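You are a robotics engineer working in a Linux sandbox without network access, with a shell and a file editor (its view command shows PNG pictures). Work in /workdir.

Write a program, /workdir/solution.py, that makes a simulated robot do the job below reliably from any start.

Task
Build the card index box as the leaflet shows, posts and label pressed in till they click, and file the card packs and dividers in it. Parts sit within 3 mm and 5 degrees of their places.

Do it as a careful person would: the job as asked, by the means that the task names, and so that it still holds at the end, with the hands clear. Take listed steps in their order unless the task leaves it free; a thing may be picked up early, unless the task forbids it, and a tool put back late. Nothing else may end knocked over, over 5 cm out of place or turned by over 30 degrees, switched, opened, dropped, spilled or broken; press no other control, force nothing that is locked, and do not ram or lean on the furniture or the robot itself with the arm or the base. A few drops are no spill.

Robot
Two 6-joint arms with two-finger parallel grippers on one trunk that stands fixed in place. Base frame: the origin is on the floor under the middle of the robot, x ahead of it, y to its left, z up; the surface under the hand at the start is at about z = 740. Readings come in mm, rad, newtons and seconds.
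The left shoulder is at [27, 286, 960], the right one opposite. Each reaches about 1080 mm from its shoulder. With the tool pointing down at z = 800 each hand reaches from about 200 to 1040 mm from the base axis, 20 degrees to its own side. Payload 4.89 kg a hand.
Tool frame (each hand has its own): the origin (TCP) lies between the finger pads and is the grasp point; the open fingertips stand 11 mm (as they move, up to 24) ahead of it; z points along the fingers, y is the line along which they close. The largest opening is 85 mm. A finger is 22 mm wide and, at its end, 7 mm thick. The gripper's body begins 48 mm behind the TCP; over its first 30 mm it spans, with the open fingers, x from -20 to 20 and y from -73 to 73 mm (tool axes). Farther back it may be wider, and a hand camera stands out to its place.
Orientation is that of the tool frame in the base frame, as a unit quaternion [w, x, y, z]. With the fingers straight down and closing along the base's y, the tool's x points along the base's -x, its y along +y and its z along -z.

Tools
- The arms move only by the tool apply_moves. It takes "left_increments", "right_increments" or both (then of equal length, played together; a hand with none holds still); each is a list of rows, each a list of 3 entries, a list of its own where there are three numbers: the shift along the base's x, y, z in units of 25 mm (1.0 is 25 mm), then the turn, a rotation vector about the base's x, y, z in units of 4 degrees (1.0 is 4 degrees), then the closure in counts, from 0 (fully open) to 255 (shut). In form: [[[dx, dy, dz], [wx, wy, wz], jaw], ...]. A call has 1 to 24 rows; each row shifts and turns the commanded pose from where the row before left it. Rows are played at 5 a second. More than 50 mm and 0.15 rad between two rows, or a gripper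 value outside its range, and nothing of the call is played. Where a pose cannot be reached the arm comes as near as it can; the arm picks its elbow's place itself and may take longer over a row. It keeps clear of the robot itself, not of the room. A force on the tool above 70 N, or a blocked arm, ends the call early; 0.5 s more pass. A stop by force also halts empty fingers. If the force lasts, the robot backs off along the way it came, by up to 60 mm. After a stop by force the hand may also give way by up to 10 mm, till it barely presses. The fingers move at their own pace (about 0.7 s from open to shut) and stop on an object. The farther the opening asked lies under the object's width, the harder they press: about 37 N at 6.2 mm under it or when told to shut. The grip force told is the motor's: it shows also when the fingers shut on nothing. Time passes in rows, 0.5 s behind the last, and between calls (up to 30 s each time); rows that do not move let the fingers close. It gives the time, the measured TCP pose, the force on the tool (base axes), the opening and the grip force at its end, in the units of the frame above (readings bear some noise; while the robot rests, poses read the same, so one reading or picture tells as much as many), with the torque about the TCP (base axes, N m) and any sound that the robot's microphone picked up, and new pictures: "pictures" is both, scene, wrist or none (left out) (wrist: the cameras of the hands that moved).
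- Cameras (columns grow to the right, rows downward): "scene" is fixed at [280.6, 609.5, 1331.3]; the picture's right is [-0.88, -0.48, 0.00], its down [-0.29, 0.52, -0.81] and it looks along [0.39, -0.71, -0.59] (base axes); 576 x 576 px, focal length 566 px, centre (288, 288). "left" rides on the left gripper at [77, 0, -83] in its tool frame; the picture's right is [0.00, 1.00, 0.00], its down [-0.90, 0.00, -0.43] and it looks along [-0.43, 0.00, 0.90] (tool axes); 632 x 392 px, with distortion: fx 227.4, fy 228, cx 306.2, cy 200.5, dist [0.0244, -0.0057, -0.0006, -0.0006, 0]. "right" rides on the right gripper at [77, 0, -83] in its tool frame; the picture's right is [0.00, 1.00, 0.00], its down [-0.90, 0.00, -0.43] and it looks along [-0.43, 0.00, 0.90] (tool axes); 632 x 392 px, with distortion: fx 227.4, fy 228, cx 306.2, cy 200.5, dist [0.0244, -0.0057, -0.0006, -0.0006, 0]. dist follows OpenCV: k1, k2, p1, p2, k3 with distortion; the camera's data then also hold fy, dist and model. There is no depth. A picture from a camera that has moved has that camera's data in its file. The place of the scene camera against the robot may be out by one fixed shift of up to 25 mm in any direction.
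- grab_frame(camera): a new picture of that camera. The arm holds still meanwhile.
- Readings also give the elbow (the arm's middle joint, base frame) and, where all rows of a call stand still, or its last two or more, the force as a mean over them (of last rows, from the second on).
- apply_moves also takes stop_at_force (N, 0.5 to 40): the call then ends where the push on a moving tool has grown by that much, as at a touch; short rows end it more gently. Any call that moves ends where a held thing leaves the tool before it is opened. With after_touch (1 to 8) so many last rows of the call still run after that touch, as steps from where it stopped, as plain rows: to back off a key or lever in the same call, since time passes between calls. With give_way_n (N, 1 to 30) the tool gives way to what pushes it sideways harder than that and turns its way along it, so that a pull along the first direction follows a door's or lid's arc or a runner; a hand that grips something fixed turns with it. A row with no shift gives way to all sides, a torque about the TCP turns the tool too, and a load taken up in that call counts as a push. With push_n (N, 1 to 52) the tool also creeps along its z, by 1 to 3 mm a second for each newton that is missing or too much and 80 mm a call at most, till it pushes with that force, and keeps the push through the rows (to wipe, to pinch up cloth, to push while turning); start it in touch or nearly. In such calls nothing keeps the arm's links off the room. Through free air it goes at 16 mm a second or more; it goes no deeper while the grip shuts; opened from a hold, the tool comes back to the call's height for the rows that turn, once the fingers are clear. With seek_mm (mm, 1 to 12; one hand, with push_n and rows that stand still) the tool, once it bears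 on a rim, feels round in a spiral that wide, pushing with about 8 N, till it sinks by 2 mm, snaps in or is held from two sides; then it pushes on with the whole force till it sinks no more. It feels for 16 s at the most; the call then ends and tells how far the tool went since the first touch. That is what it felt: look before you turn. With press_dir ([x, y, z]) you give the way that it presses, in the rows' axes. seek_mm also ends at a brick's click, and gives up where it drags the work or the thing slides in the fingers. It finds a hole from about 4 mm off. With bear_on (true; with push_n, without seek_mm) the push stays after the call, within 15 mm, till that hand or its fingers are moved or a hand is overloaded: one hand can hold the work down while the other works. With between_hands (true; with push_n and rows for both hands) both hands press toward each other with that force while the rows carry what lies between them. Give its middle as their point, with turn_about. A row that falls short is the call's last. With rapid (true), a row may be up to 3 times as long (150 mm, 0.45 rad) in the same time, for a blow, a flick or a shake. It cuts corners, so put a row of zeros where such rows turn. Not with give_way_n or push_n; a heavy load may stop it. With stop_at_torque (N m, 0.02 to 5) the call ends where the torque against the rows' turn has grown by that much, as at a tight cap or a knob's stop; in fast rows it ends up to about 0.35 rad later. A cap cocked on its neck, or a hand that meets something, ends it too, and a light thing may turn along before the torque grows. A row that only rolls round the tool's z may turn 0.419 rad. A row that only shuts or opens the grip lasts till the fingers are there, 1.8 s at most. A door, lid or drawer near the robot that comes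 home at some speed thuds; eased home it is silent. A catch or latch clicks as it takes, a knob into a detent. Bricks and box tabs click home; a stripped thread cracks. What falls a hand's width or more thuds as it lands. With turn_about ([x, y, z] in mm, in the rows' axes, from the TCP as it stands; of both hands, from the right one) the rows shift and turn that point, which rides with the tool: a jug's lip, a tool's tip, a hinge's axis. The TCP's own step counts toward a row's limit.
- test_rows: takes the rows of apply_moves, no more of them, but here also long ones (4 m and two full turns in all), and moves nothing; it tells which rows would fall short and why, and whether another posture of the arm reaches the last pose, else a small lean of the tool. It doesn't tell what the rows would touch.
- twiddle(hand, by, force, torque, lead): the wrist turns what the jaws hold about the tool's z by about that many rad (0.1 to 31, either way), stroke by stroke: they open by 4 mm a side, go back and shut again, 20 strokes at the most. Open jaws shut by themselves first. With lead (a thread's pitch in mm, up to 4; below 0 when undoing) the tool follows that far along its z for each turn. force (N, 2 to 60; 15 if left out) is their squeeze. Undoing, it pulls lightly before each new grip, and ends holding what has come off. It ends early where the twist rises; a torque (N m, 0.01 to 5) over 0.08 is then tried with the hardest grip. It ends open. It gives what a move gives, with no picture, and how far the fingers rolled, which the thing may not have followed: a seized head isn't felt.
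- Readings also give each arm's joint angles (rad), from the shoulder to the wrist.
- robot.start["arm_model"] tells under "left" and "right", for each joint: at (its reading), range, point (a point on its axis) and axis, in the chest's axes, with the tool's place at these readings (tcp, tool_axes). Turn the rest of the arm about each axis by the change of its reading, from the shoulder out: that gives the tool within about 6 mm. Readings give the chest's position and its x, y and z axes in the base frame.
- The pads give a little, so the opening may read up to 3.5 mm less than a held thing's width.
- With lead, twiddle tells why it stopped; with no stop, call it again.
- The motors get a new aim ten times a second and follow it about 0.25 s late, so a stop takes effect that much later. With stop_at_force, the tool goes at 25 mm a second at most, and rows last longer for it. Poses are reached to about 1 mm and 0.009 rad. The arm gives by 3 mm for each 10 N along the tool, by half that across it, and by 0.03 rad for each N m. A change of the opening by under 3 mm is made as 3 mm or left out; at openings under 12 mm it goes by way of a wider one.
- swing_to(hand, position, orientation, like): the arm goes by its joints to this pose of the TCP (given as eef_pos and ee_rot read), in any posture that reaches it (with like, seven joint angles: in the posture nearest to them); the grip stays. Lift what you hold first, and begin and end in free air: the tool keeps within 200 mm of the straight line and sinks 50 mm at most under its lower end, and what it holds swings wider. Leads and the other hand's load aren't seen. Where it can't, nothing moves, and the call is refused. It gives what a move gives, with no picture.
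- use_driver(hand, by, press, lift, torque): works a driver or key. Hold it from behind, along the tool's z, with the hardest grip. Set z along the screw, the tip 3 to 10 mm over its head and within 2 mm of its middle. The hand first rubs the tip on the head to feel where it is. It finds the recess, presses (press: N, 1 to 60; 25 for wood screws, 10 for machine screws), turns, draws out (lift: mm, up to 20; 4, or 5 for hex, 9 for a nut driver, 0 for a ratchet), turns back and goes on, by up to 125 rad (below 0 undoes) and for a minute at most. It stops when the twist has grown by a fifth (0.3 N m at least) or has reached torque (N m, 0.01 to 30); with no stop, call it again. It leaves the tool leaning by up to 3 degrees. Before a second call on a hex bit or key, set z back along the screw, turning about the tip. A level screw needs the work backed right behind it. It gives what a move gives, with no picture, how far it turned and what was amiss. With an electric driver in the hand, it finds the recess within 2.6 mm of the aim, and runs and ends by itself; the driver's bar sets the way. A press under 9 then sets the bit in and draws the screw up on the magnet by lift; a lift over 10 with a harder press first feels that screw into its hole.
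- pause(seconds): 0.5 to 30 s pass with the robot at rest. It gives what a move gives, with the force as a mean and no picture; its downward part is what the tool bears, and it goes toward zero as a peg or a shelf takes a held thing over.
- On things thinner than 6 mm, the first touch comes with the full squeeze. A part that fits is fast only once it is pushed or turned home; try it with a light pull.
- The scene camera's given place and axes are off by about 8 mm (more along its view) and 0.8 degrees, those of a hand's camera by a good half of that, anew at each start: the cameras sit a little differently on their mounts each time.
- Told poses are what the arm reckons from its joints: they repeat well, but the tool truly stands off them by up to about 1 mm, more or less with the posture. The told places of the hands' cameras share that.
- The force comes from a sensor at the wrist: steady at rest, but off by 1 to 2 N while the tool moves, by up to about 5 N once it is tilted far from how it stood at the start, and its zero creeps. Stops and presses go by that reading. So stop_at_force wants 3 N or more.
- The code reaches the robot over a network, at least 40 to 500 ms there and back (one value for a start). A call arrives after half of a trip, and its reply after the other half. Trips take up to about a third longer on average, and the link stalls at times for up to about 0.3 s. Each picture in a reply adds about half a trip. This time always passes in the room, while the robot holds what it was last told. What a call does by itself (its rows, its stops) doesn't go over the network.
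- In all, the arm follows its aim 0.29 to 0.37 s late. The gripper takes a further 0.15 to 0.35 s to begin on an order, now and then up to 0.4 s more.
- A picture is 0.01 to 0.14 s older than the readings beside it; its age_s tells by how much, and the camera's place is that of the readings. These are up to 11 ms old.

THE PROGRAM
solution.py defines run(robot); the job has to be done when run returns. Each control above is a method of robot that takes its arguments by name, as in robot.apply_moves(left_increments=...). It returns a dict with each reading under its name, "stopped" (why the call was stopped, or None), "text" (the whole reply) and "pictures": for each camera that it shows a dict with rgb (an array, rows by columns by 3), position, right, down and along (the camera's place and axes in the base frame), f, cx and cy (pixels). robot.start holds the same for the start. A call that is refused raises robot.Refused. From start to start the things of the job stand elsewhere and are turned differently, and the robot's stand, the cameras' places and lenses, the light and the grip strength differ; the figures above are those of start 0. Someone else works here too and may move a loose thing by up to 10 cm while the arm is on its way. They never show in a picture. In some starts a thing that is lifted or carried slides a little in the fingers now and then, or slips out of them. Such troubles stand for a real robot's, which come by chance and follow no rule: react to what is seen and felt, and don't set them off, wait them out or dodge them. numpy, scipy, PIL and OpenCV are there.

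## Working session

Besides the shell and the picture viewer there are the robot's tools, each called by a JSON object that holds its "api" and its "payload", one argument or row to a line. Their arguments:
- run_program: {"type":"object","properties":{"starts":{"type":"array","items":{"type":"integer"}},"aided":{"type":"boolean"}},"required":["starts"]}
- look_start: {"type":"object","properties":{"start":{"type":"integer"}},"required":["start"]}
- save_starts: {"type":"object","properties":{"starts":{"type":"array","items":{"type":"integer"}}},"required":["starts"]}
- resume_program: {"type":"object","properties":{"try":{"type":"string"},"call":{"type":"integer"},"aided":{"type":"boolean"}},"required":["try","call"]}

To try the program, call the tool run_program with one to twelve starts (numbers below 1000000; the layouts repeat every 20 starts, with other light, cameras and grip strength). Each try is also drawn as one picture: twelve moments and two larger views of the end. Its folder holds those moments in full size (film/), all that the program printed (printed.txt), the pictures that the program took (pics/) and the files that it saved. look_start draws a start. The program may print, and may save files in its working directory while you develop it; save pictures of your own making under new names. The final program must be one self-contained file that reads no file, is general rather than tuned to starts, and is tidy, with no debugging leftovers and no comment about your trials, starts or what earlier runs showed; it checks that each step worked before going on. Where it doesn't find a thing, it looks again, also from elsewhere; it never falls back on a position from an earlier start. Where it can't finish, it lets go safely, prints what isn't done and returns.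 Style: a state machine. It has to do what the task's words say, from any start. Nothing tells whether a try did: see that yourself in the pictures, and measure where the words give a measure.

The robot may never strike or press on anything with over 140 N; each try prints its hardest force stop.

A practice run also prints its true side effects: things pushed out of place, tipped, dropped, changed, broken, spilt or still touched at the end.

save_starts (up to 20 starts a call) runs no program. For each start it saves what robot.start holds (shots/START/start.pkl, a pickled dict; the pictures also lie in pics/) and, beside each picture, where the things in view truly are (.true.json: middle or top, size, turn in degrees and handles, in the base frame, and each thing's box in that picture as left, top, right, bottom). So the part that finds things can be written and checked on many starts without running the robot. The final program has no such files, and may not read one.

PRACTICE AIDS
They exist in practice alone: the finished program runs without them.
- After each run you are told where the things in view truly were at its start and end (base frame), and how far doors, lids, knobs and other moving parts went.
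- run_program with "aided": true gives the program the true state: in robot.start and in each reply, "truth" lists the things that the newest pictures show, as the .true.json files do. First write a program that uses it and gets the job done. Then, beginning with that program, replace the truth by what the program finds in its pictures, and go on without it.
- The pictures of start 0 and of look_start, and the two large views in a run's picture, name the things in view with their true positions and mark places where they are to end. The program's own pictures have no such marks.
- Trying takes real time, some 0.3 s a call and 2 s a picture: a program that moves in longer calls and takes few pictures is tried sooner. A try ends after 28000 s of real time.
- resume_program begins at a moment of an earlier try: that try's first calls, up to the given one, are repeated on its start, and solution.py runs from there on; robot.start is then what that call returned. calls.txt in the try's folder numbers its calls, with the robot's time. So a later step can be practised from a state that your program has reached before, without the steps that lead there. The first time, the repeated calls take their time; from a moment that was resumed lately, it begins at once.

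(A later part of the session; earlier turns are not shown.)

View /workdir/pics/a.png

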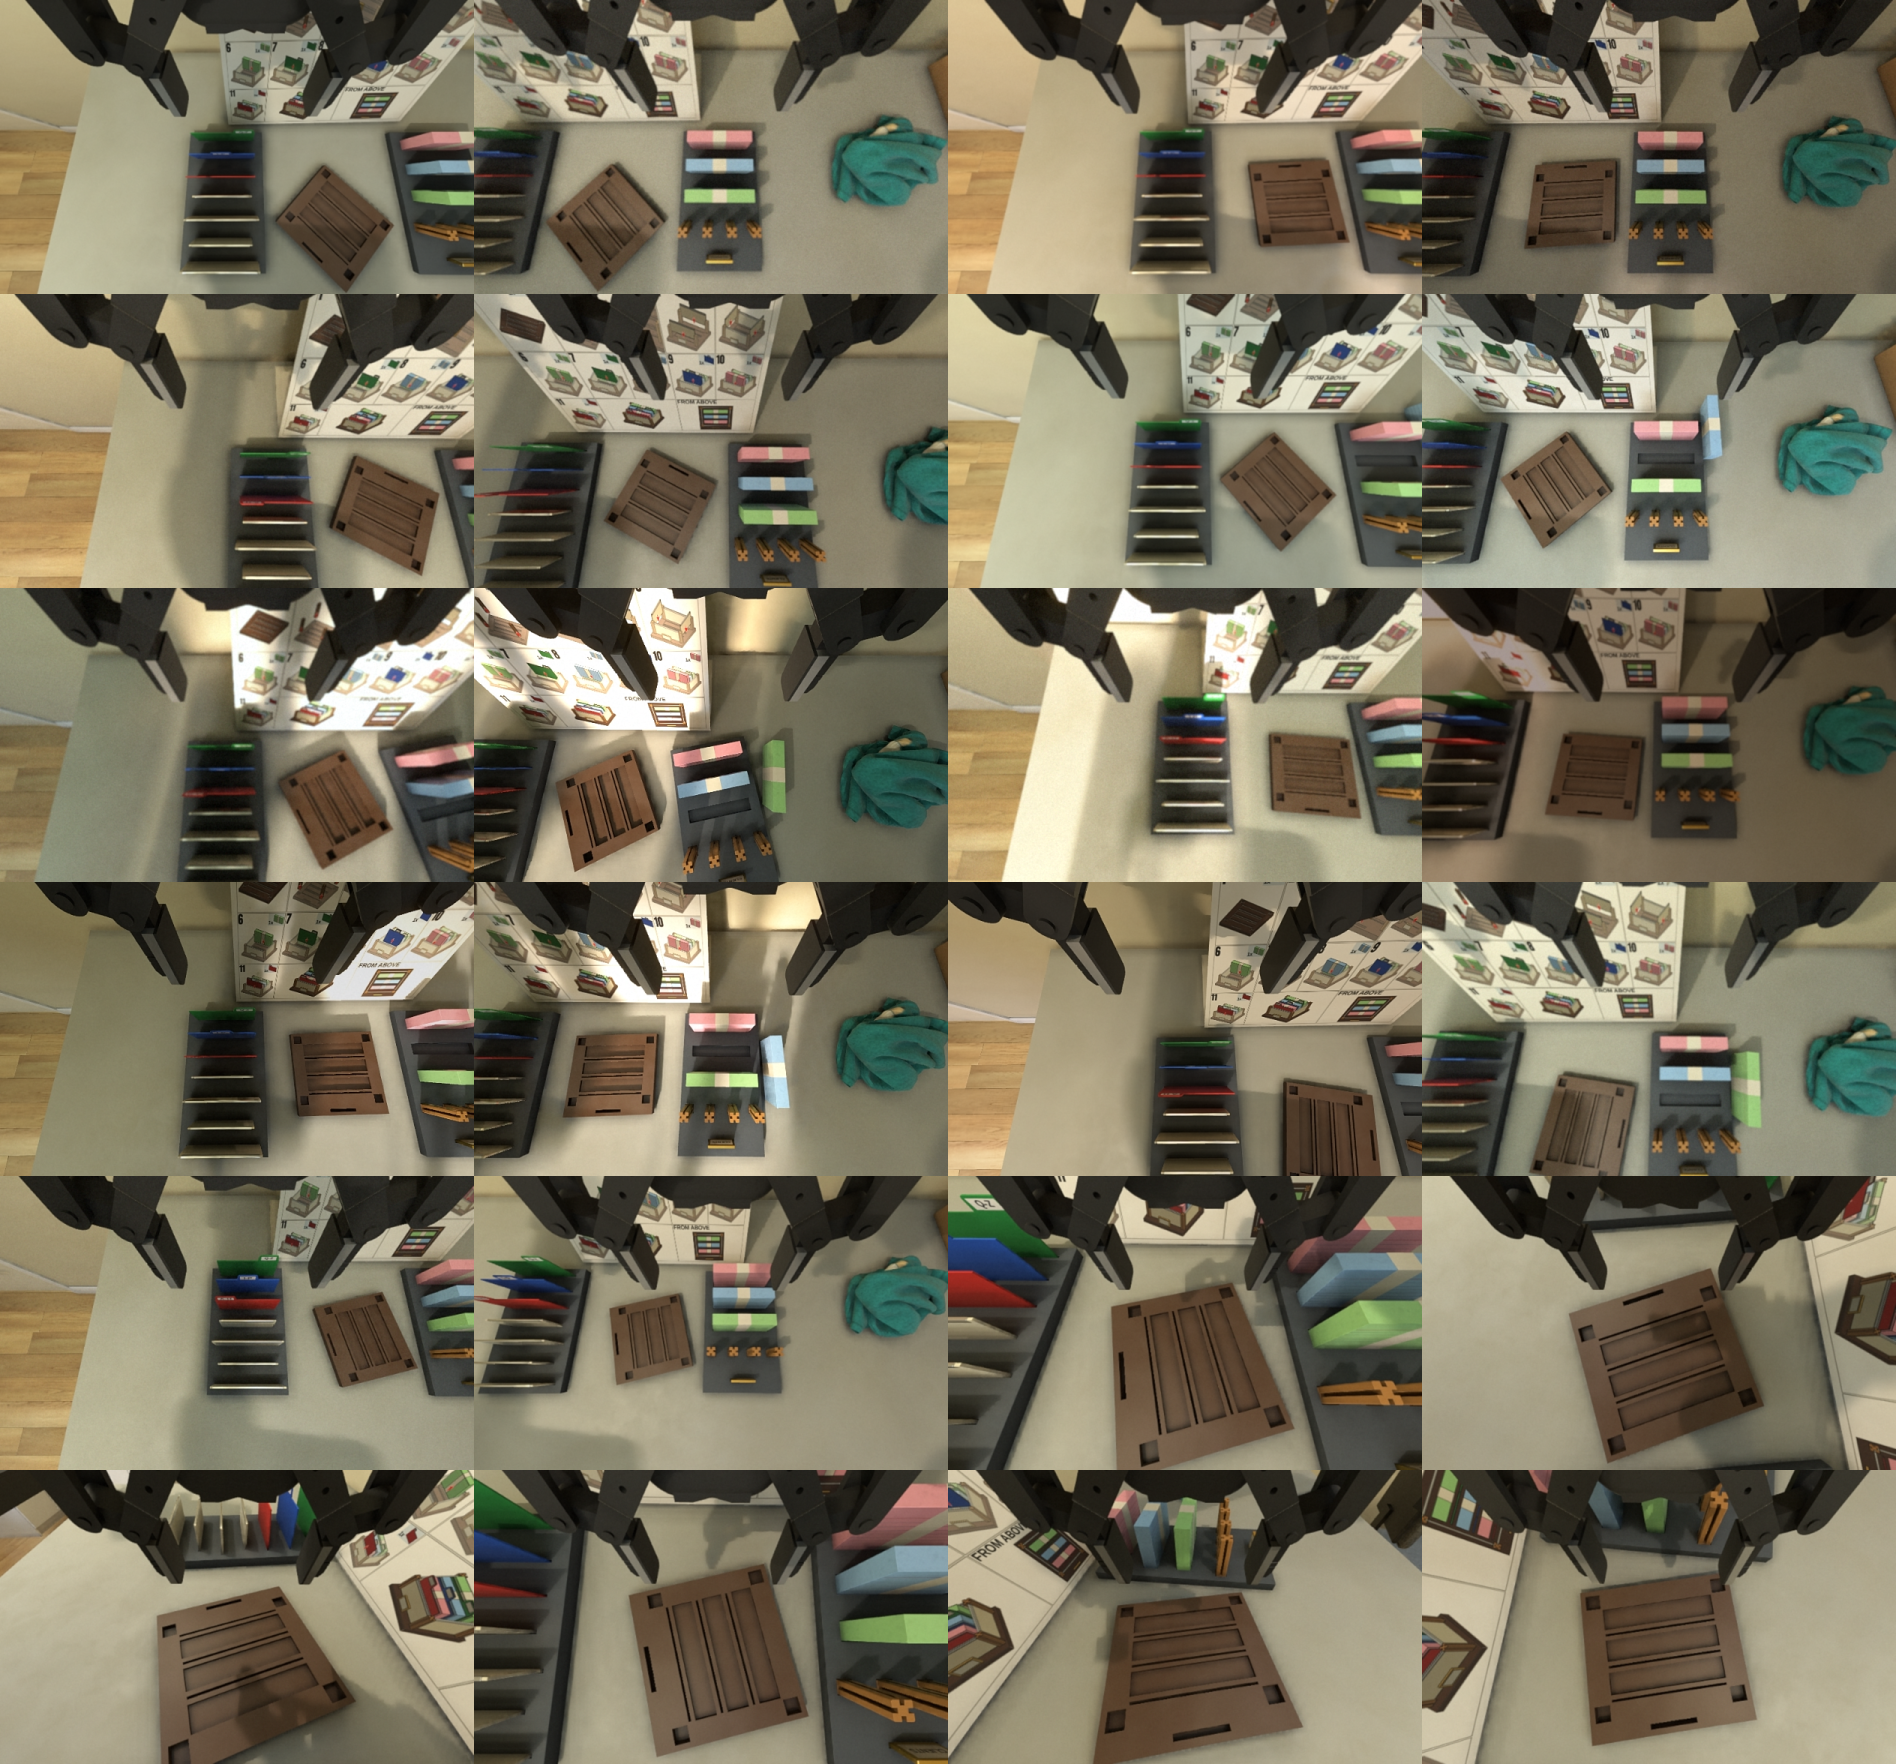

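```bash
mkdir -p /workdir/src; cd /workdir; cat > src/a_geometry.py <<'EOF'
import math

import cv2
import numpy as np
from scipy.ndimage import gaussian_filter1d, maximum_filter1d
from scipy.optimize import least_squares
from scipy.spatial.transform import Rotation
from scipy.stats import qmc

# --------------------------------------------------------------------------
# Poses: 4 x 4 matrices, in millimetres and radians
# --------------------------------------------------------------------------

DEG = math.pi / 180
EX, EY, EZ = np.eye(3)
DOWN = np.diag([-1.0, 1.0, -1.0, 1.0])  # fingers down, hand camera on the robot's side


def shift(x=0.0, y=0.0, z=0.0):
    pose = np.eye(4)
    pose[:3, 3] = x, y, z
    return pose


def turn(x=0.0, y=0.0, z=0.0):
    pose = np.eye(4)
    pose[:3, :3] = Rotation.from_rotvec([x, y, z]).as_matrix()
    return pose


def from_vector(vector):
    return shift(*vector[:3]) @ turn(*vector[3:])


def to_vector(pose):
    return np.r_[pose[:3, 3], Rotation.from_matrix(pose[:3, :3]).as_rotvec()]


def inverse(pose):
    result = np.eye(4)
    result[:3, :3] = pose[:3, :3].T
    result[:3, 3] = -pose[:3, :3].T @ pose[:3, 3]
    return result


def transform(pose, points):
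    return np.asarray(points, float) @ pose[:3, :3].T + pose[:3, 3]


def heading(pose):
    return math.atan2(pose[1, 0], pose[0, 0])


def levelled(pose, z):
    """The pose set upright at height z."""
    return shift(pose[0, 3], pose[1, 3], z) @ turn(z=heading(pose))


def wrap(angle):
    return (angle + math.pi) % (2 * math.pi) - math.pi


def length(vector):
    return float(np.linalg.norm(vector))


EOF
cat > src/b_shapes.py <<'EOF'
# --------------------------------------------------------------------------
# Shapes of the kit.  Each has its origin in the middle of its foot, x along
# its length, y from front to back and z up.
# --------------------------------------------------------------------------

class Shape:
    """The edges that a camera can see of a thing, and the boxes that hide others."""

    def __init__(self, size, spacing):
        self.size = np.array(size, float)
        self.spacing = spacing
        self.boxes = []
        self.rows = []

    def edge(self, a, b, face1, face2, dark=(0, 0, 0), marked=False):
        """Samples along an edge between two faces.  `dark` points to its darker side;
        a marked edge shows even where it is no outline."""
        a, b = np.array(a, float), np.array(b, float)
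        span = length(b - a)
        count = max(1, round((span - 2) / self.spacing))
        for at in 1 + (span - 2) * (np.arange(count) + 0.5) / count:
            self.rows.append(np.r_[a + (b - a) * at / span, (b - a) / span, face1, face2, dark, marked])

    def box(self, low, high):
        self.boxes.append((np.array(low, float), np.array(high, float)))

    def prism(self, outline, axis, low, high, dark=False):
        """The edges of an anticlockwise outline drawn out along z (axis 2) or y (axis 1)."""
        plane = np.array([EX, EY if axis == 2 else EZ])
        along = np.eye(3)[axis]
        outline = np.array(outline, float)
        sides = np.roll(outline, -1, 0) - outline
        normals = np.c_[sides[:, 1], -sides[:, 0]] / np.linalg.norm(sides, axis=1)[:, None]
        for i, (corner, side, normal) in enumerate(zip(outline @ plane, sides @ plane, normals @ plane)):
            for level, cap in ((low, -along), (high, along)):
                start = corner + level * along
                self.edge(start, start + side, cap, normal, -(cap + normal) * dark)
            before = normals[i - 1] @ plane
            if before @ side < 0:
                self.edge(corner + low * along, corner + high * along, before, normal, -(before + normal) * dark)

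    def block(self, dark=False):
        x, y, z = self.size
        self.box((-x / 2, -y / 2, 0), (x / 2, y / 2, z))
        self.prism(rectangle(0, 0, x, y), 2, 0, z, dark)

    def hole(self, x, y, width, depth, marked=True):
        corners = np.c_[rectangle(x, y, width, depth), np.full(4, self.size[2])]
        for a, b in zip(corners, np.roll(corners, -1, 0)):
            if length(b - a) > 3:
                inward = np.cross(EZ, b - a) / length(b - a)
                self.edge(a, b, EZ, EZ, inward, marked)

    def done(self):
        rows = np.array(self.rows)
        self.points, self.tangents, self.face1, self.face2, self.dark = np.split(rows[:, :15], 5, axis=1)
        self.marked = rows[:, 15] > 0
        return self


def rectangle(x, y, width, depth):
    return np.array([[-1, -1], [1, -1], [1, 1], [-1, 1]]) * [width / 2, depth / 2] + [x, y]


BASE_TOP = 16.0
SLOT_FLOOR = 6.0  # height of the floor of all sockets and slits, in the base and in the racks
BAY_FLOOR = 13.0
POST_X, POST_FRONT, POST_BACK = 75.0, -54.6, 69.6
LABEL_Y = -74.7
SLIT_Y = (29.5, -6.6, -42.6)
BAY_Y = (47.5, 11.4, -24.6)
TAB_FOOT = 80.0
BAND_WIDTH = 26.0


def base_shape():
    shape = Shape((178, 167, BASE_TOP), 2.5)
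    shape.block(dark=True)
    for x in (-POST_X, POST_X):
        for y in (POST_FRONT, POST_BACK):
            shape.hole(x, y, 16.3, 16.3)
    shape.hole(0, LABEL_Y, 50.3, 5.3)
    for slit, bay in zip(SLIT_Y, BAY_Y):
        shape.hole(0, slit, 128.4, 2.4)
        shape.hole(0, bay, 129, 24, marked=False)
    return shape.done()


def rack_shape(height):
    shape = Shape((170, 290, height), 4)
    shape.block(dark=True)
    return shape.done()


def post_shape():
    shape = Shape((16, 16, 68), 1.5)
    side = np.array([[-8, -8], [-1.85, -8], [-1.85, -4], [1.85, -4], [1.85, -8]])
    quarter = np.array([[0, 1], [-1, 0]])
    outline = np.vstack([side @ np.linalg.matrix_power(quarter, i) for i in range(4)])
    shape.prism(outline, 2, 0, 68)
    shape.box((-4, -4, 0), (4, 4, 68))
    for corner in rectangle(0, 0, 2, 2):
        low, high = np.sort([corner * 1.85, corner * 8], axis=0)
        shape.box((*low, 0), (*high, 68))
    return shape.done()


def plate_shape(size, spacing):
    shape = Shape(size, spacing)
    shape.block()
    return shape.done()


def divider_shape(tab):
    shape = Shape((127, 2, 98), 2.5)
    outline = [(-63.5, 0), (63.5, 0), (63.5, TAB_FOOT), (tab + 21.5, TAB_FOOT), (tab + 18.5, 98),
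               (tab - 18.5, 98), (tab - 21.5, TAB_FOOT), (-63.5, TAB_FOOT)]
    shape.prism([p for p, q in zip(outline, outline[1:] + outline[:1]) if p != q], 1, -1, 1)
    shape.box((-63.5, -1, 0), (63.5, 1, TAB_FOOT))
    shape.box((tab - 18.5, -1, TAB_FOOT), (tab + 18.5, 1, 98))
    return shape.done()


def pack_shape():
    shape = Shape((127, 22, 76), 3)
    shape.block()
    for x in (-BAND_WIDTH / 2, BAND_WIDTH / 2):
        shape.edge((x, -11, 76), (x, 11, 76), EZ, EZ, marked=True)
        for side in (-1, 1):
            shape.edge((x, 11 * side, 0), (x, 11 * side, 76), EY * side, EY * side, marked=True)
    return shape.done()


def fingertip_reach(gap):
    """How far the fingertips stand ahead of the TCP at this opening."""
    return math.sqrt(57.15 ** 2 - (gap / 2 - 6) ** 2) - 33.0


def gripper_boxes(gap):
    tip = fingertip_reach(gap)
    boxes = [((-21, -70, -110), (21, 70, -36))]
    for side in (-1, 1):
        for x, near, far, top, bottom in ((11, 0, 7, -38, 0), (10, 7, 14, -38, -4), (18, 1, 22, -60, -37),
                                          (15, 14, 42, -75, -40), (15, 30, 62, -110, -58)):
            low, high = sorted((side * (gap / 2 + near), side * (gap / 2 + far)))
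            boxes.append(((-x, low, tip + top), (x, high, tip + bottom)))
    return [(np.array(low, float), np.array(high, float)) for low, high in boxes]


class Body:
    """A thing of the job.  Its pose is kept in the frame of what holds it: a rack, the
    base, a hand, or nothing (the room)."""

    def __init__(self, name, shape, parent=None, local=None):
        self.name, self.shape, self.parent, self.local = name, shape, parent, local

    @property
    def known(self):
        return self.local is not None and (not isinstance(self.parent, Body) or self.parent.known)

    @property
    def pose(self):
        return self.local if self.parent is None else self.parent.pose @ self.local

    def attach(self, parent, pose):
        self.parent = parent
        self.local = pose if parent is None else inverse(parent.pose) @ pose


EOF
cat > src/c_vision.py <<'EOF'
# --------------------------------------------------------------------------
# Seeing: shapes are fitted to the edges in a hand camera's picture
# --------------------------------------------------------------------------

PROFILE_STEP = 0.5  # pixels between the samples across an edge
FAINTEST_EDGE = 0.02  # change of colour per pixel, as a share of the brightness


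class View:
    """A picture, with the camera that took it and the things that may hide others in it."""

    def __init__(self, picture, tool, mount, gap, bodies):
        self.rgb = np.asarray(picture["rgb"], np.float32)
        self.focal = np.array([picture["f"], picture.get("fy", picture["f"])], float)
        self.centre = np.array([picture["cx"], picture["cy"]], float)
        self.distortion = np.array(picture.get("dist", np.zeros(5)), float)
        self.tool, self.camera, self.gap, self.bodies = tool, tool @ mount, gap, bodies

    def project(self, points):
        """Pixels of points in the room, and whether they lie in the picture."""
        local = transform(inverse(self.camera), points)
        depth = np.maximum(local[..., 2], 1.0)
        x, y = np.clip(local[..., 0] / depth, -2, 2), np.clip(local[..., 1] / depth, -2, 2)
        k1, k2, p1, p2, k3 = self.distortion
        r2 = x * x + y * y
        radial = 1 + r2 * (k1 + r2 * (k2 + r2 * k3))
        pixels = np.stack([x * radial + 2 * p1 * x * y + p2 * (r2 + 2 * x * x),
                           y * radial + p1 * (r2 + 2 * y * y) + 2 * p2 * x * y], -1) * self.focal + self.centre
        limit = np.array(self.rgb.shape[1::-1]) - 5
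        return pixels, (local[..., 2] > 20) & np.all((pixels > 4) & (pixels < limit), -1)

    def pixel_rate(self, points, normals):
        """Pixels that each point moves along its normal for a millimetre along the room's axes."""
        pixels = self.project(points)[0]
        return np.stack([((self.project(points + 0.1 * axis)[0] - pixels) * normals).sum(1) * 10
                         for axis in np.eye(3)], 1)

    def blocked(self, points, pose, boxes, margin):
        """Whether the line of sight to each point passes through one of the boxes."""
        eye = transform(inverse(pose), self.camera[:3, 3])
        rays = transform(inverse(pose), points) - eye
        rays[np.abs(rays) < 1e-9] = 1e-9
        result = np.zeros(len(points), bool)
        for low, high in boxes:
            a, b = (low - margin - eye) / rays, (high + margin - eye) / rays
            enter, leave = np.minimum(a, b).max(1), np.maximum(a, b).min(1)
            result |= (enter < leave) & (enter < 1) & (leave > 0)
        return result

    def hidden(self, points, owner=None):
        result = self.blocked(points, self.tool, gripper_boxes(self.gap), 1.0)
        for body in self.bodies:
            if body.known:
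                margin = -0.1 if body is owner else 0.6
                result |= self.blocked(points, body.pose, body.shape.boxes, margin)
        return result

    def colours(self, pixels):
        pixels = pixels.astype(np.float32)
        return cv2.remap(self.rgb, pixels[..., 0], pixels[..., 1], cv2.INTER_CUBIC, borderMode=cv2.BORDER_REPLICATE)

    def colour_of(self, body, points):
        """Median log colour of the visible ones among points of a body, or None."""
        points = transform(body.pose, points)
        pixels, inside = self.project(points)
        inside &= ~self.hidden(points, body)
        if inside.sum() < 3:
            return None
        return np.median(np.log(np.maximum(self.colours(pixels[None, inside])[0], 0) + 8), 0)


class Edges:
    """The colour changes across the visible edges of some bodies, within `reach` pixels."""

    def __init__(self, view, bodies, reach):
        self.view = view
        columns = zip(*(self.visible(body) for body in bodies))
        self.points, tangents, dark, self.expected = (np.concatenate(column) for column in columns)
        pixels = view.project(self.points)[0]
        along = view.project(self.points + 0.2 * tangents)[0] - pixels
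        along /= np.maximum(np.linalg.norm(along, axis=1, keepdims=True), 1e-9)
        self.normals = np.c_[-along[:, 1], along[:, 0]]
        self.rate = view.pixel_rate(self.points, self.normals)
        self.offsets = np.arange(-reach - 2, reach + 2.01, PROFILE_STEP)
        self.strength = np.zeros((len(pixels), len(self.offsets)))
        if len(pixels):
            across = pixels[:, None] + self.normals[:, None] * self.offsets[:, None]
            profile = sum(view.colours(across + step * along[:, None]) for step in (-1, 0, 1)) / 3
            slope = gaussian_filter1d(profile, 1.2, axis=1, order=1, mode="nearest") / PROFILE_STEP
            grey = slope @ [0.3, 0.55, 0.15]
            self.strength = np.sqrt(grey ** 2 + 0.25 * ((slope - grey[..., None]) ** 2).sum(2))
            self.strength[grey * (self.rate * dark).sum(1)[:, None] > 0] = 0
            self.strength /= profile.mean((1, 2))[:, None] + 25

    def visible(self, body):
        shape, pose = body.shape, body.pose
        to_eye = transform(inverse(pose), self.view.camera[:3, 3]) - shape.points
        to_eye /= np.linalg.norm(to_eye, axis=1, keepdims=True)
        front1, front2 = (shape.face1 * to_eye).sum(1) > 0, (shape.face2 * to_eye).sum(1) > 0
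        outline, flat = front1 != front2, np.all(shape.face1 == shape.face2, 1)
        points = transform(pose, shape.points)
        keep = (front1 | front2) & self.view.project(points)[1] & (np.abs((shape.tangents * to_eye).sum(1)) < 0.985)
        keep[keep] = ~self.view.hidden(points[keep], body)
        dark = shape.dark * (outline | flat)[:, None]
        return (points[keep], shape.tangents[keep] @ pose[:3, :3].T, dark[keep] @ pose[:3, :3].T,
                (outline | shape.marked)[keep])

    def jacobian(self, frame):
        """Pixels that each sample moves for a shift along and a turn about the frame's axes."""
        arms = self.points - frame[:3, 3]
        return np.c_[self.rate @ frame[:3, :3], np.cross(arms, self.rate) @ frame[:3, :3]]

    def peaks(self, reach):
        """For each sample, the offset and the strength of the most likely edge near it."""
        before, here, after = self.strength[:, :-2], self.strength[:, 1:-1], self.strength[:, 2:]
        offsets = self.offsets[1:-1]
        is_peak = (here > before) & (here >= after) & (here > FAINTEST_EDGE) & (np.abs(offsets) <= reach)
        merit = is_peak * np.sqrt(here) * np.exp(-(offsets / reach) ** 2)
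        best = np.arange(len(here)), merit.argmax(1)
        bend = np.minimum(before[best] - 2 * here[best] + after[best], -1e-9)
        offset = offsets[best[1]] + PROFILE_STEP * np.clip((before[best] - after[best]) / (2 * bend), -0.5, 0.5)
        return offset, here[best] * is_peak[best]

    def support(self):
        """The share of the expected edge samples that the picture shows in place."""
        offset, strength = self.peaks(1.5)
        found = (strength > 0) & (np.abs(offset) < 0.8)
        return found[self.expected].sum() / (self.expected.sum() + 5)


def scan(view, bodies, moved, spread, centre=np.eye(4)):
    """Moves a body to where the edges agree best, among poses spread about its own."""
    spread = np.asarray(spread, float)
    frame = moved.pose @ centre
    probe = Edges(view, bodies, 0)
    if len(probe.points) < 10:
        return
    reach = min(np.percentile(np.abs(probe.jacobian(frame)) @ spread, 90), 40)
    edges = Edges(view, bodies, math.ceil(reach))
    jacobian = edges.jacobian(frame)[edges.expected]
    merit = edges.strength[edges.expected]
    merit = merit / (merit + 4 * FAINTEST_EDGE)
    cloud = qmc.Sobol(6, seed=0).random(2048) * 2 - 1
    best = np.zeros(6)
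    for scale in (1.0, 0.25):
        blurred = maximum_filter1d(merit, 1 + 2 * round(reach * scale / 8), axis=1)
        steps = np.vstack([best, best + cloud * spread * scale])
        columns = np.rint((steps @ jacobian.T - edges.offsets[0]) / PROFILE_STEP).astype(int)
        scores = blurred[np.arange(len(merit)), np.clip(columns, 0, len(edges.offsets) - 1)].sum(1)
        best = steps[scores.argmax()]
    moved.local = moved.local @ centre @ from_vector(best) @ inverse(centre)


def fit(view, bodies, moved, sigma, spread=None, centre=np.eye(4)):
    """Fits the pose of one body to a picture, by the edges of all the given bodies.

    `sigma` tells how far the pose may leave what it was, `spread` how far it is first
    searched for; both are in the body's frame, moved to `centre`.  Gives the support."""
    prior = moved.local @ centre
    stiffness = 1 / np.asarray(sigma, float) ** 2
    if spread is not None:
        scan(view, bodies, moved, spread, centre)
    for reach in (3.0, 2.0, 1.5, 1.5):
        edges = Edges(view, bodies, reach)
        if len(edges.points) < 10:
            return 0.0
        offset, strength = edges.peaks(reach)
        jacobian = edges.jacobian(moved.pose @ centre)
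        trust = np.where(edges.expected, 1.0, 0.3) * strength / (strength + 2 * FAINTEST_EDGE)
        drift = to_vector(inverse(prior) @ moved.local @ centre)
        step = np.zeros(6)
        for _ in range(4):
            weight = trust / (1 + ((offset - jacobian @ step) / (0.25 * reach)) ** 2) / 0.6 ** 2
            normal = jacobian.T @ (jacobian * weight[:, None]) + np.diag(stiffness)
            step = np.linalg.solve(normal, jacobian.T @ (weight * offset) - stiffness * drift)
        moved.local = moved.local @ centre @ from_vector(step) @ inverse(centre)
    return Edges(view, bodies, 1.5).support()


def outline_matches(view, size, height, tint, count):
    """Level poses at which a rectangle at this height stands out most from its surround.

    `tint` weighs the log colours so that the inside comes out higher than the outside."""
    cell, half = 3.0, 200
    origin = view.camera[:2, 3] + view.camera[:2, 2] * 150
    rows, columns = np.mgrid[-half:half, -half:half] * cell
    points = np.stack([origin[0] + columns, origin[1] + rows, np.full(rows.shape, height)], -1)
    pixels, inside = view.project(points)
    inside &= ~view.blocked(points.reshape(-1, 3), view.tool, gripper_boxes(view.gap), 4.0).reshape(inside.shape)
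    feature = np.log(np.maximum(view.colours(pixels), 0) + 8) @ np.asarray(tint, np.float32)
    feature = cv2.GaussianBlur(feature, (0, 0), 1.0)
    slope = np.stack(np.gradient(feature)[::-1], -1)
    slope *= (inside / (np.linalg.norm(slope, axis=2) + 0.05))[..., None]
    slope = cv2.GaussianBlur(slope.astype(np.float32), (0, 0), 1.0)

    radius = math.ceil(length(size) / 2 / cell) + 3
    y, x = np.mgrid[-radius:radius + 1, -radius:radius + 1] * cell
    yaws = np.arange(0, 180, 3) * DEG
    best, best_yaw = np.full(inside.shape, -np.inf), np.zeros(inside.shape)
    for yaw in yaws:
        u, v = x * math.cos(yaw) + y * math.sin(yaw), y * math.cos(yaw) - x * math.sin(yaw)
        mask = np.clip(0.5 - np.maximum(np.abs(u) - size[0] / 2, np.abs(v) - size[1] / 2) / cell, 0, 1)
        template = np.stack(np.gradient(mask)[::-1], -1).astype(np.float32)
        score = np.pad(cv2.matchTemplate(slope, template, cv2.TM_CCORR), radius)
        best_yaw[score > best] = yaw
        best = np.maximum(best, score)
    matches = []
    for _ in range(count):
        row, column = np.unravel_index(best.argmax(), best.shape)
        matches.append(shift(*points[row, column, :2]) @ turn(z=best_yaw[row, column]))
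        best[max(row - 5, 0):row + 6, max(column - 5, 0):column + 6] = -np.inf
    return matches


def solve_mount(samples, mount, table):
    """Hand-eye calibration from pairs of (tool pose, pose of the base in the camera).

    Gives the camera's pose in the tool, the base's pose and the largest misfit in mm."""
    first = samples[-1][0] @ mount @ samples[-1][1]
    base = levelled(first, table)

    def misfits(x):
        cameras = (base @ from_vector(x[6:]) @ inverse(seen) for _, seen in samples)
        tools = (camera @ inverse(mount @ from_vector(x[:6])) for camera in cameras)
        return np.array([to_vector(inverse(told) @ tool) for (told, _), tool in zip(samples, tools)])

    def residuals(x):
        return np.r_[(misfits(x) / np.repeat([0.25, 0.0015], 3)).ravel(),
                     x / np.r_[6, 6, 6, 0.015, 0.015, 0.015, 50, 50, 1.0, 0.003, 0.003, 1]]

    x = least_squares(residuals, np.zeros(12), x_scale=np.tile(np.repeat([1, 0.005], 3), 2)).x
    worst = np.linalg.norm(misfits(x)[:, :3], axis=1).max()
    return mount @ from_vector(x[:6]), base @ from_vector(x[6:]), worst


EOF
cat > dev/draw.py <<'EOF'
import numpy as np, cv2
def overlay(S,view,bodies,Z=2,crop=None):
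    im=cv2.resize(np.clip(view.rgb*1.2,0,255).astype(np.uint8),None,fx=Z,fy=Z,interpolation=cv2.INTER_CUBIC)
    for b in bodies:
        if not b.known: continue
        e=S.Edges(view,[b],1.5)
        if not len(e.points): continue
        off,st=e.peaks(1.5); px=view.project(e.points)[0]
        for p,o,s,x in zip(px,off,st,e.expected):
            c=(0,255,0) if s>0 and abs(o)<.8 else (255,0,0)
            if not x: c=(0,200,255) if c[1] else (255,0,255)
            cv2.circle(im,tuple(np.rint(((p+.5)*Z-.5)*8).astype(int)),4 if Z<3 else 8,c,-1,cv2.LINE_AA,3)
    if crop: im=im[crop[1]*Z:crop[3]*Z,crop[0]*Z:crop[2]*Z]
    return im
def tile(ims,fn,n=2):
    H=max(i.shape[0] for i in ims); W=max(i.shape[1] for i in ims)
    a=[np.pad(i,((0,H-i.shape[0]),(0,W-i.shape[1]),(0,0))) for i in ims]
    while len(a)%n: a.append(a[0]*0)
    cv2.imwrite(fn,np.vstack([np.hstack(a[i:i+n]) for i in range(0,len(a),n)])[:,:,::-1])
EOF
cat > dev/t1.py <<'EOF'
import sys,pickle,time,types,numpy as np
sys.path.insert(0,'dev'); from draw import *
np.set_printoptions(precision=2,suppress=True,linewidth=200)
S=types.ModuleType('S'); exec(''.join(open('src/'+f).read() for f in ('a_geometry.py','b_shapes.py','c_vision.py')),S.__dict__)
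globals().update({k:v for k,v in S.__dict__.items() if k[0]!='_'})
def tool(r,h):
    q=r[h+'_ee_rot']; T=shift(*r[h+'_eef_pos']); T[:3,:3]=Rotation.from_quat([*q[1:],q[0]]).as_matrix(); return T
def mount(r,h):
    p=r['pictures'][h]; T=shift(*p['position']); T[:3,:3]=Rotation.from_matrix(np.array([p['right'],p['down'],p['along']]).T).as_matrix(); return inverse(tool(r,h))@T
ims=[]
for s in [0,1,2,3,4,6,10,12,13,16,17,19]:
    L=pickle.load(open(f'runs/007_start{s}/log.pkl','rb')); st=L[-1][2]
    for h in ('left','right'):
        M=mount(st,h); base=Body('base',base_shape())
        r=[l[2] for l in L if l[0]=='survey' and l[1]==h][0]
        v=View(r['pictures'][h],tool(r,h),M,85,[base]); t0=time.time()
        res=[]
        for m in outline_matches(v,(178,167),756,(0.6,-0.5,-0.8),2):
            for q in range(4):
                base.local=levelled(m@turn(z=q*math.pi/2),740)
                sup=fit(v,[base],base,(20,20,5,.01,.01,.2),(8,8,0,0,0,.06)); res.append((sup,base.local))
        res.sort(key=lambda a:-a[0]); base.local=res[0][1]
        tr=[t for t in r['truth']+st['truth'] if t['name']=='index box base'][0]
        print(s,h,np.array([a[0] for a in res[:4]]),base.local[:3,3]-tr['centre'],round(wrap(heading(base.local)-tr['yaw']*DEG)/DEG,1),round(time.time()-t0,1),end=' ')
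        sam=[];sups=[]
        for l in L:
            if l[0]=='cal' and l[1]==h:
                r=l[2]; v=View(r['pictures'][h],tool(r,h),M,85,[base])
                base.local=levelled(base.local,740)
                sups.append(fit(v,[base],base,(20,20,10,.03,.03,.2),(14,14,8,0,0,.05)))
                sam.append((v.tool,inverse(v.camera)@base.local))
                M2,B,w=solve_mount(sam,mount(st,h),740)
                if len(sam)==2: ims.append(overlay(S,v,[base],1))
                M=M2; base.local=B
        print(np.array(sups),'M',(M-mount(st,h))[:3,3],'B',B[:3,3],round(heading(B)/DEG,2),round(w,2))
tile(ims[:12],'pics/a.png',3)
EOF
python3 dev/t1.py
```

```text
0 left [0.96 0.53 0.38 0.36] [  0.35  -3.17 -15.28] -0.0 1.3 [0.99 0.92 0.93 0.91 0.94 0.93] M [ 0.74  0.39 -8.87] B [600.84  23.09 740.37] -134.21 0.27
0 right [0.95 0.57 0.34 0.31] [  4.79   1.83 -13.56] -0.1 1.2 [0.99 0.97 0.92 0.93 0.99 0.91] M [ 2.43 -1.95 -6.08] B [600.43  22.86 740.38] -134.21 0.3
1 left [0.9  0.52 0.42 0.36] [  2.18  -8.32 -13.35] 0.3 1.2 [0.98 0.96 0.95 0.92 0.97 0.97] M [ 2.43  3.84 -6.26] B [643.28  -7.28 740.39] 93.18 0.23
1 right [0.89 0.57 0.38 0.34] [  1.39  -5.5  -14.58] 0.1 1.2 [0.99 0.98 0.95 0.92 0.99 0.96] M [ 2.9   3.59 -5.1 ] B [643.79  -7.71 740.24] 93.1 0.23
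2 left [0.98 0.57 0.47 0.43] [-5.98 -1.85 -8.5 ] -0.5 1.2 [0.95 0.92 0.88 0.89 0.97 0.9 ] M [-3.14  2.49  0.23] B [621.18 -84.69 739.86] 63.81 0.54
2 right [0.82 0.59 0.42 0.41] [  9.38  -4.84 -15.21] -0.5 1.3 [0.99 0.99 0.85 0.92 0.99 0.91] M [ 5.69  4.29 -3.18] B [620.83 -85.08 737.39] 63.26 2.0
3 left [0.98 0.49 0.45 0.4 ] [ 7.02  1.53 -6.79] -0.3 1.2 [0.99 0.97 0.94 0.92 0.93 0.93] M [ 2.01 -2.48  0.87] B [655.52  26.75 740.01] -140.27 0.36
3 right [0.99 0.5  0.34 0.33] [ 10.63   5.69 -14.56] 0.1 1.2 [0.99 0.98 0.91 0.94 0.99 0.91] M [ 7.43 -4.27 -6.4 ] B [656.04  26.71 740.3 ] -140.25 0.21
4 left [0.98 0.66 0.51 0.5 ] [ -7.52  -2.47 -11.62] -0.2 1.2 [0.99 0.92 0.91 0.88 0.93 0.9 ] M [-1.72 -0.06 -4.78] B [560.03 -41.65 740.06] 28.33 0.43
4 right [0.96 0.6  0.38 0.34] [ 2.56  2.92 -6.71] -0.2 1.2 [0.99 0.97 0.92 0.9  0.99 0.91] M [ 1.78 -1.24  1.32] B [559.91 -40.83 739.61] 28.42 0.24
6 left [0.85 0.53 0.46 0.44] [  1.2   -3.44 -13.6 ] 0.5 1.2 [0.91 0.87 0.88 0.83 0.88 0.88] M [ 0.91  1.98 -5.05] B [614.14  22.77 740.91] -154.95 0.39
6 right [0.92 0.52 0.45 0.41] [-0.56 -1.09 -7.61] -0.5 1.2 [0.97 0.87 0.93 0.84 0.91 0.88] M [-2.55  0.1   0.98] B [613.59  22.9  739.93] -155.08 0.2
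10 left [0.9  0.49 0.43 0.43] [ -2.98   2.64 -17.64] -0.3 1.2 [0.97 0.94 0.92 0.9  0.96 0.89] M [ 1.11  1.02 -5.66] B [680.73 -60.3  740.21] -93.94 0.29
10 right [0.81 0.45 0.37 0.35] [-7.55  0.41 -1.25] -0.1 1.3 [0.99 0.98 0.98 0.91 0.98 0.86] M [-5.29  2.18  4.62] B [680.73 -60.48 740.25] -94.03 0.4
12 left [0.91 0.56 0.47 0.37] [-0.93  2.39 -8.88] 0.7 1.3 [0.99 0.93 0.92 0.89 0.96 0.94] M [ 0.65 -1.48  0.28] B [643.47   2.82 740.61] 20.26 0.25
12 right [0.98 0.59 0.38 0.38] [-5.87 -2.57 -6.9 ] 1.2 1.2 [0.99 0.98 0.93 0.94 0.99 0.91] M [-0.09 -0.59  2.6 ] B [643.17   3.54 739.96] 20.16 0.27
13 left [0.45 0.45 0.43 0.37] [ 67.17 273.4   -1.42] 174.1 1.4 [0.4  0.   0.23 0.39 0.   0.  ] M [-3.5   3.03 24.26] B [651.55 223.63 734.81] 85.45 10.42
13 right [0.71 0.38 0.35 0.34] [-5.33 -0.87 -2.12] -0.8 1.2 [0.99 0.97 0.97 0.86 0.99 0.94] M [-6.5  -3.24  2.06] B [576.77 -59.57 740.27] -84.6 0.22
16 left [0.92 0.69 0.58 0.47] [ 4.33 -5.36 -3.61] 0.2 1.1 [0.98 0.95 0.88 0.93 0.94 0.88] M [3.19 4.23 5.04] B [665.66  18.44 740.75] -88.35 0.39
16 right [0.92 0.7  0.37 0.35] [ 1.37 -3.76 -8.3 ] -0.5 1.1 [0.97 0.9  0.95 0.9  0.95 0.89] M [-1.89  3.87 -0.12] B [665.03  19.12 739.87] -88.41 0.44
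17 left [0.51 0.49 0.43 0.41] [ 75.5  254.97 -11.37] 98.3 1.1 [0.4  0.   0.68 0.49 0.   0.  ] M [ 2.16 -5.5   1.57] B [656.06 204.88 741.88] 87.97 19.46
17 right [0.77 0.61 0.42 0.42] [14.17  1.99 -7.  ] -0.6 1.1 [0.99 0.99 0.9  0.92 0.99 0.94] M [ 4.45 -0.8  -1.95] B [556.01 -51.84 740.75] -8.43 0.31
19 left [0.95 0.61 0.51 0.49] [ 2.24 -4.05 -7.16] -0.2 1.1 [0.99 0.99 0.96 0.95 0.96 0.98] M [-0.59  2.16 -1.62] B [731.84 -53.69 740.92] -166.47 0.38
19 right [0.96 0.58 0.36 0.29] [  2.36   3.01 -17.5 ] -0.4 1.2 [0.98 0.98 0.92 0.94 0.99 0.91] M [  4.2   -1.75 -10.8 ] B [731.58 -53.73 740.32] -166.39 0.25
```

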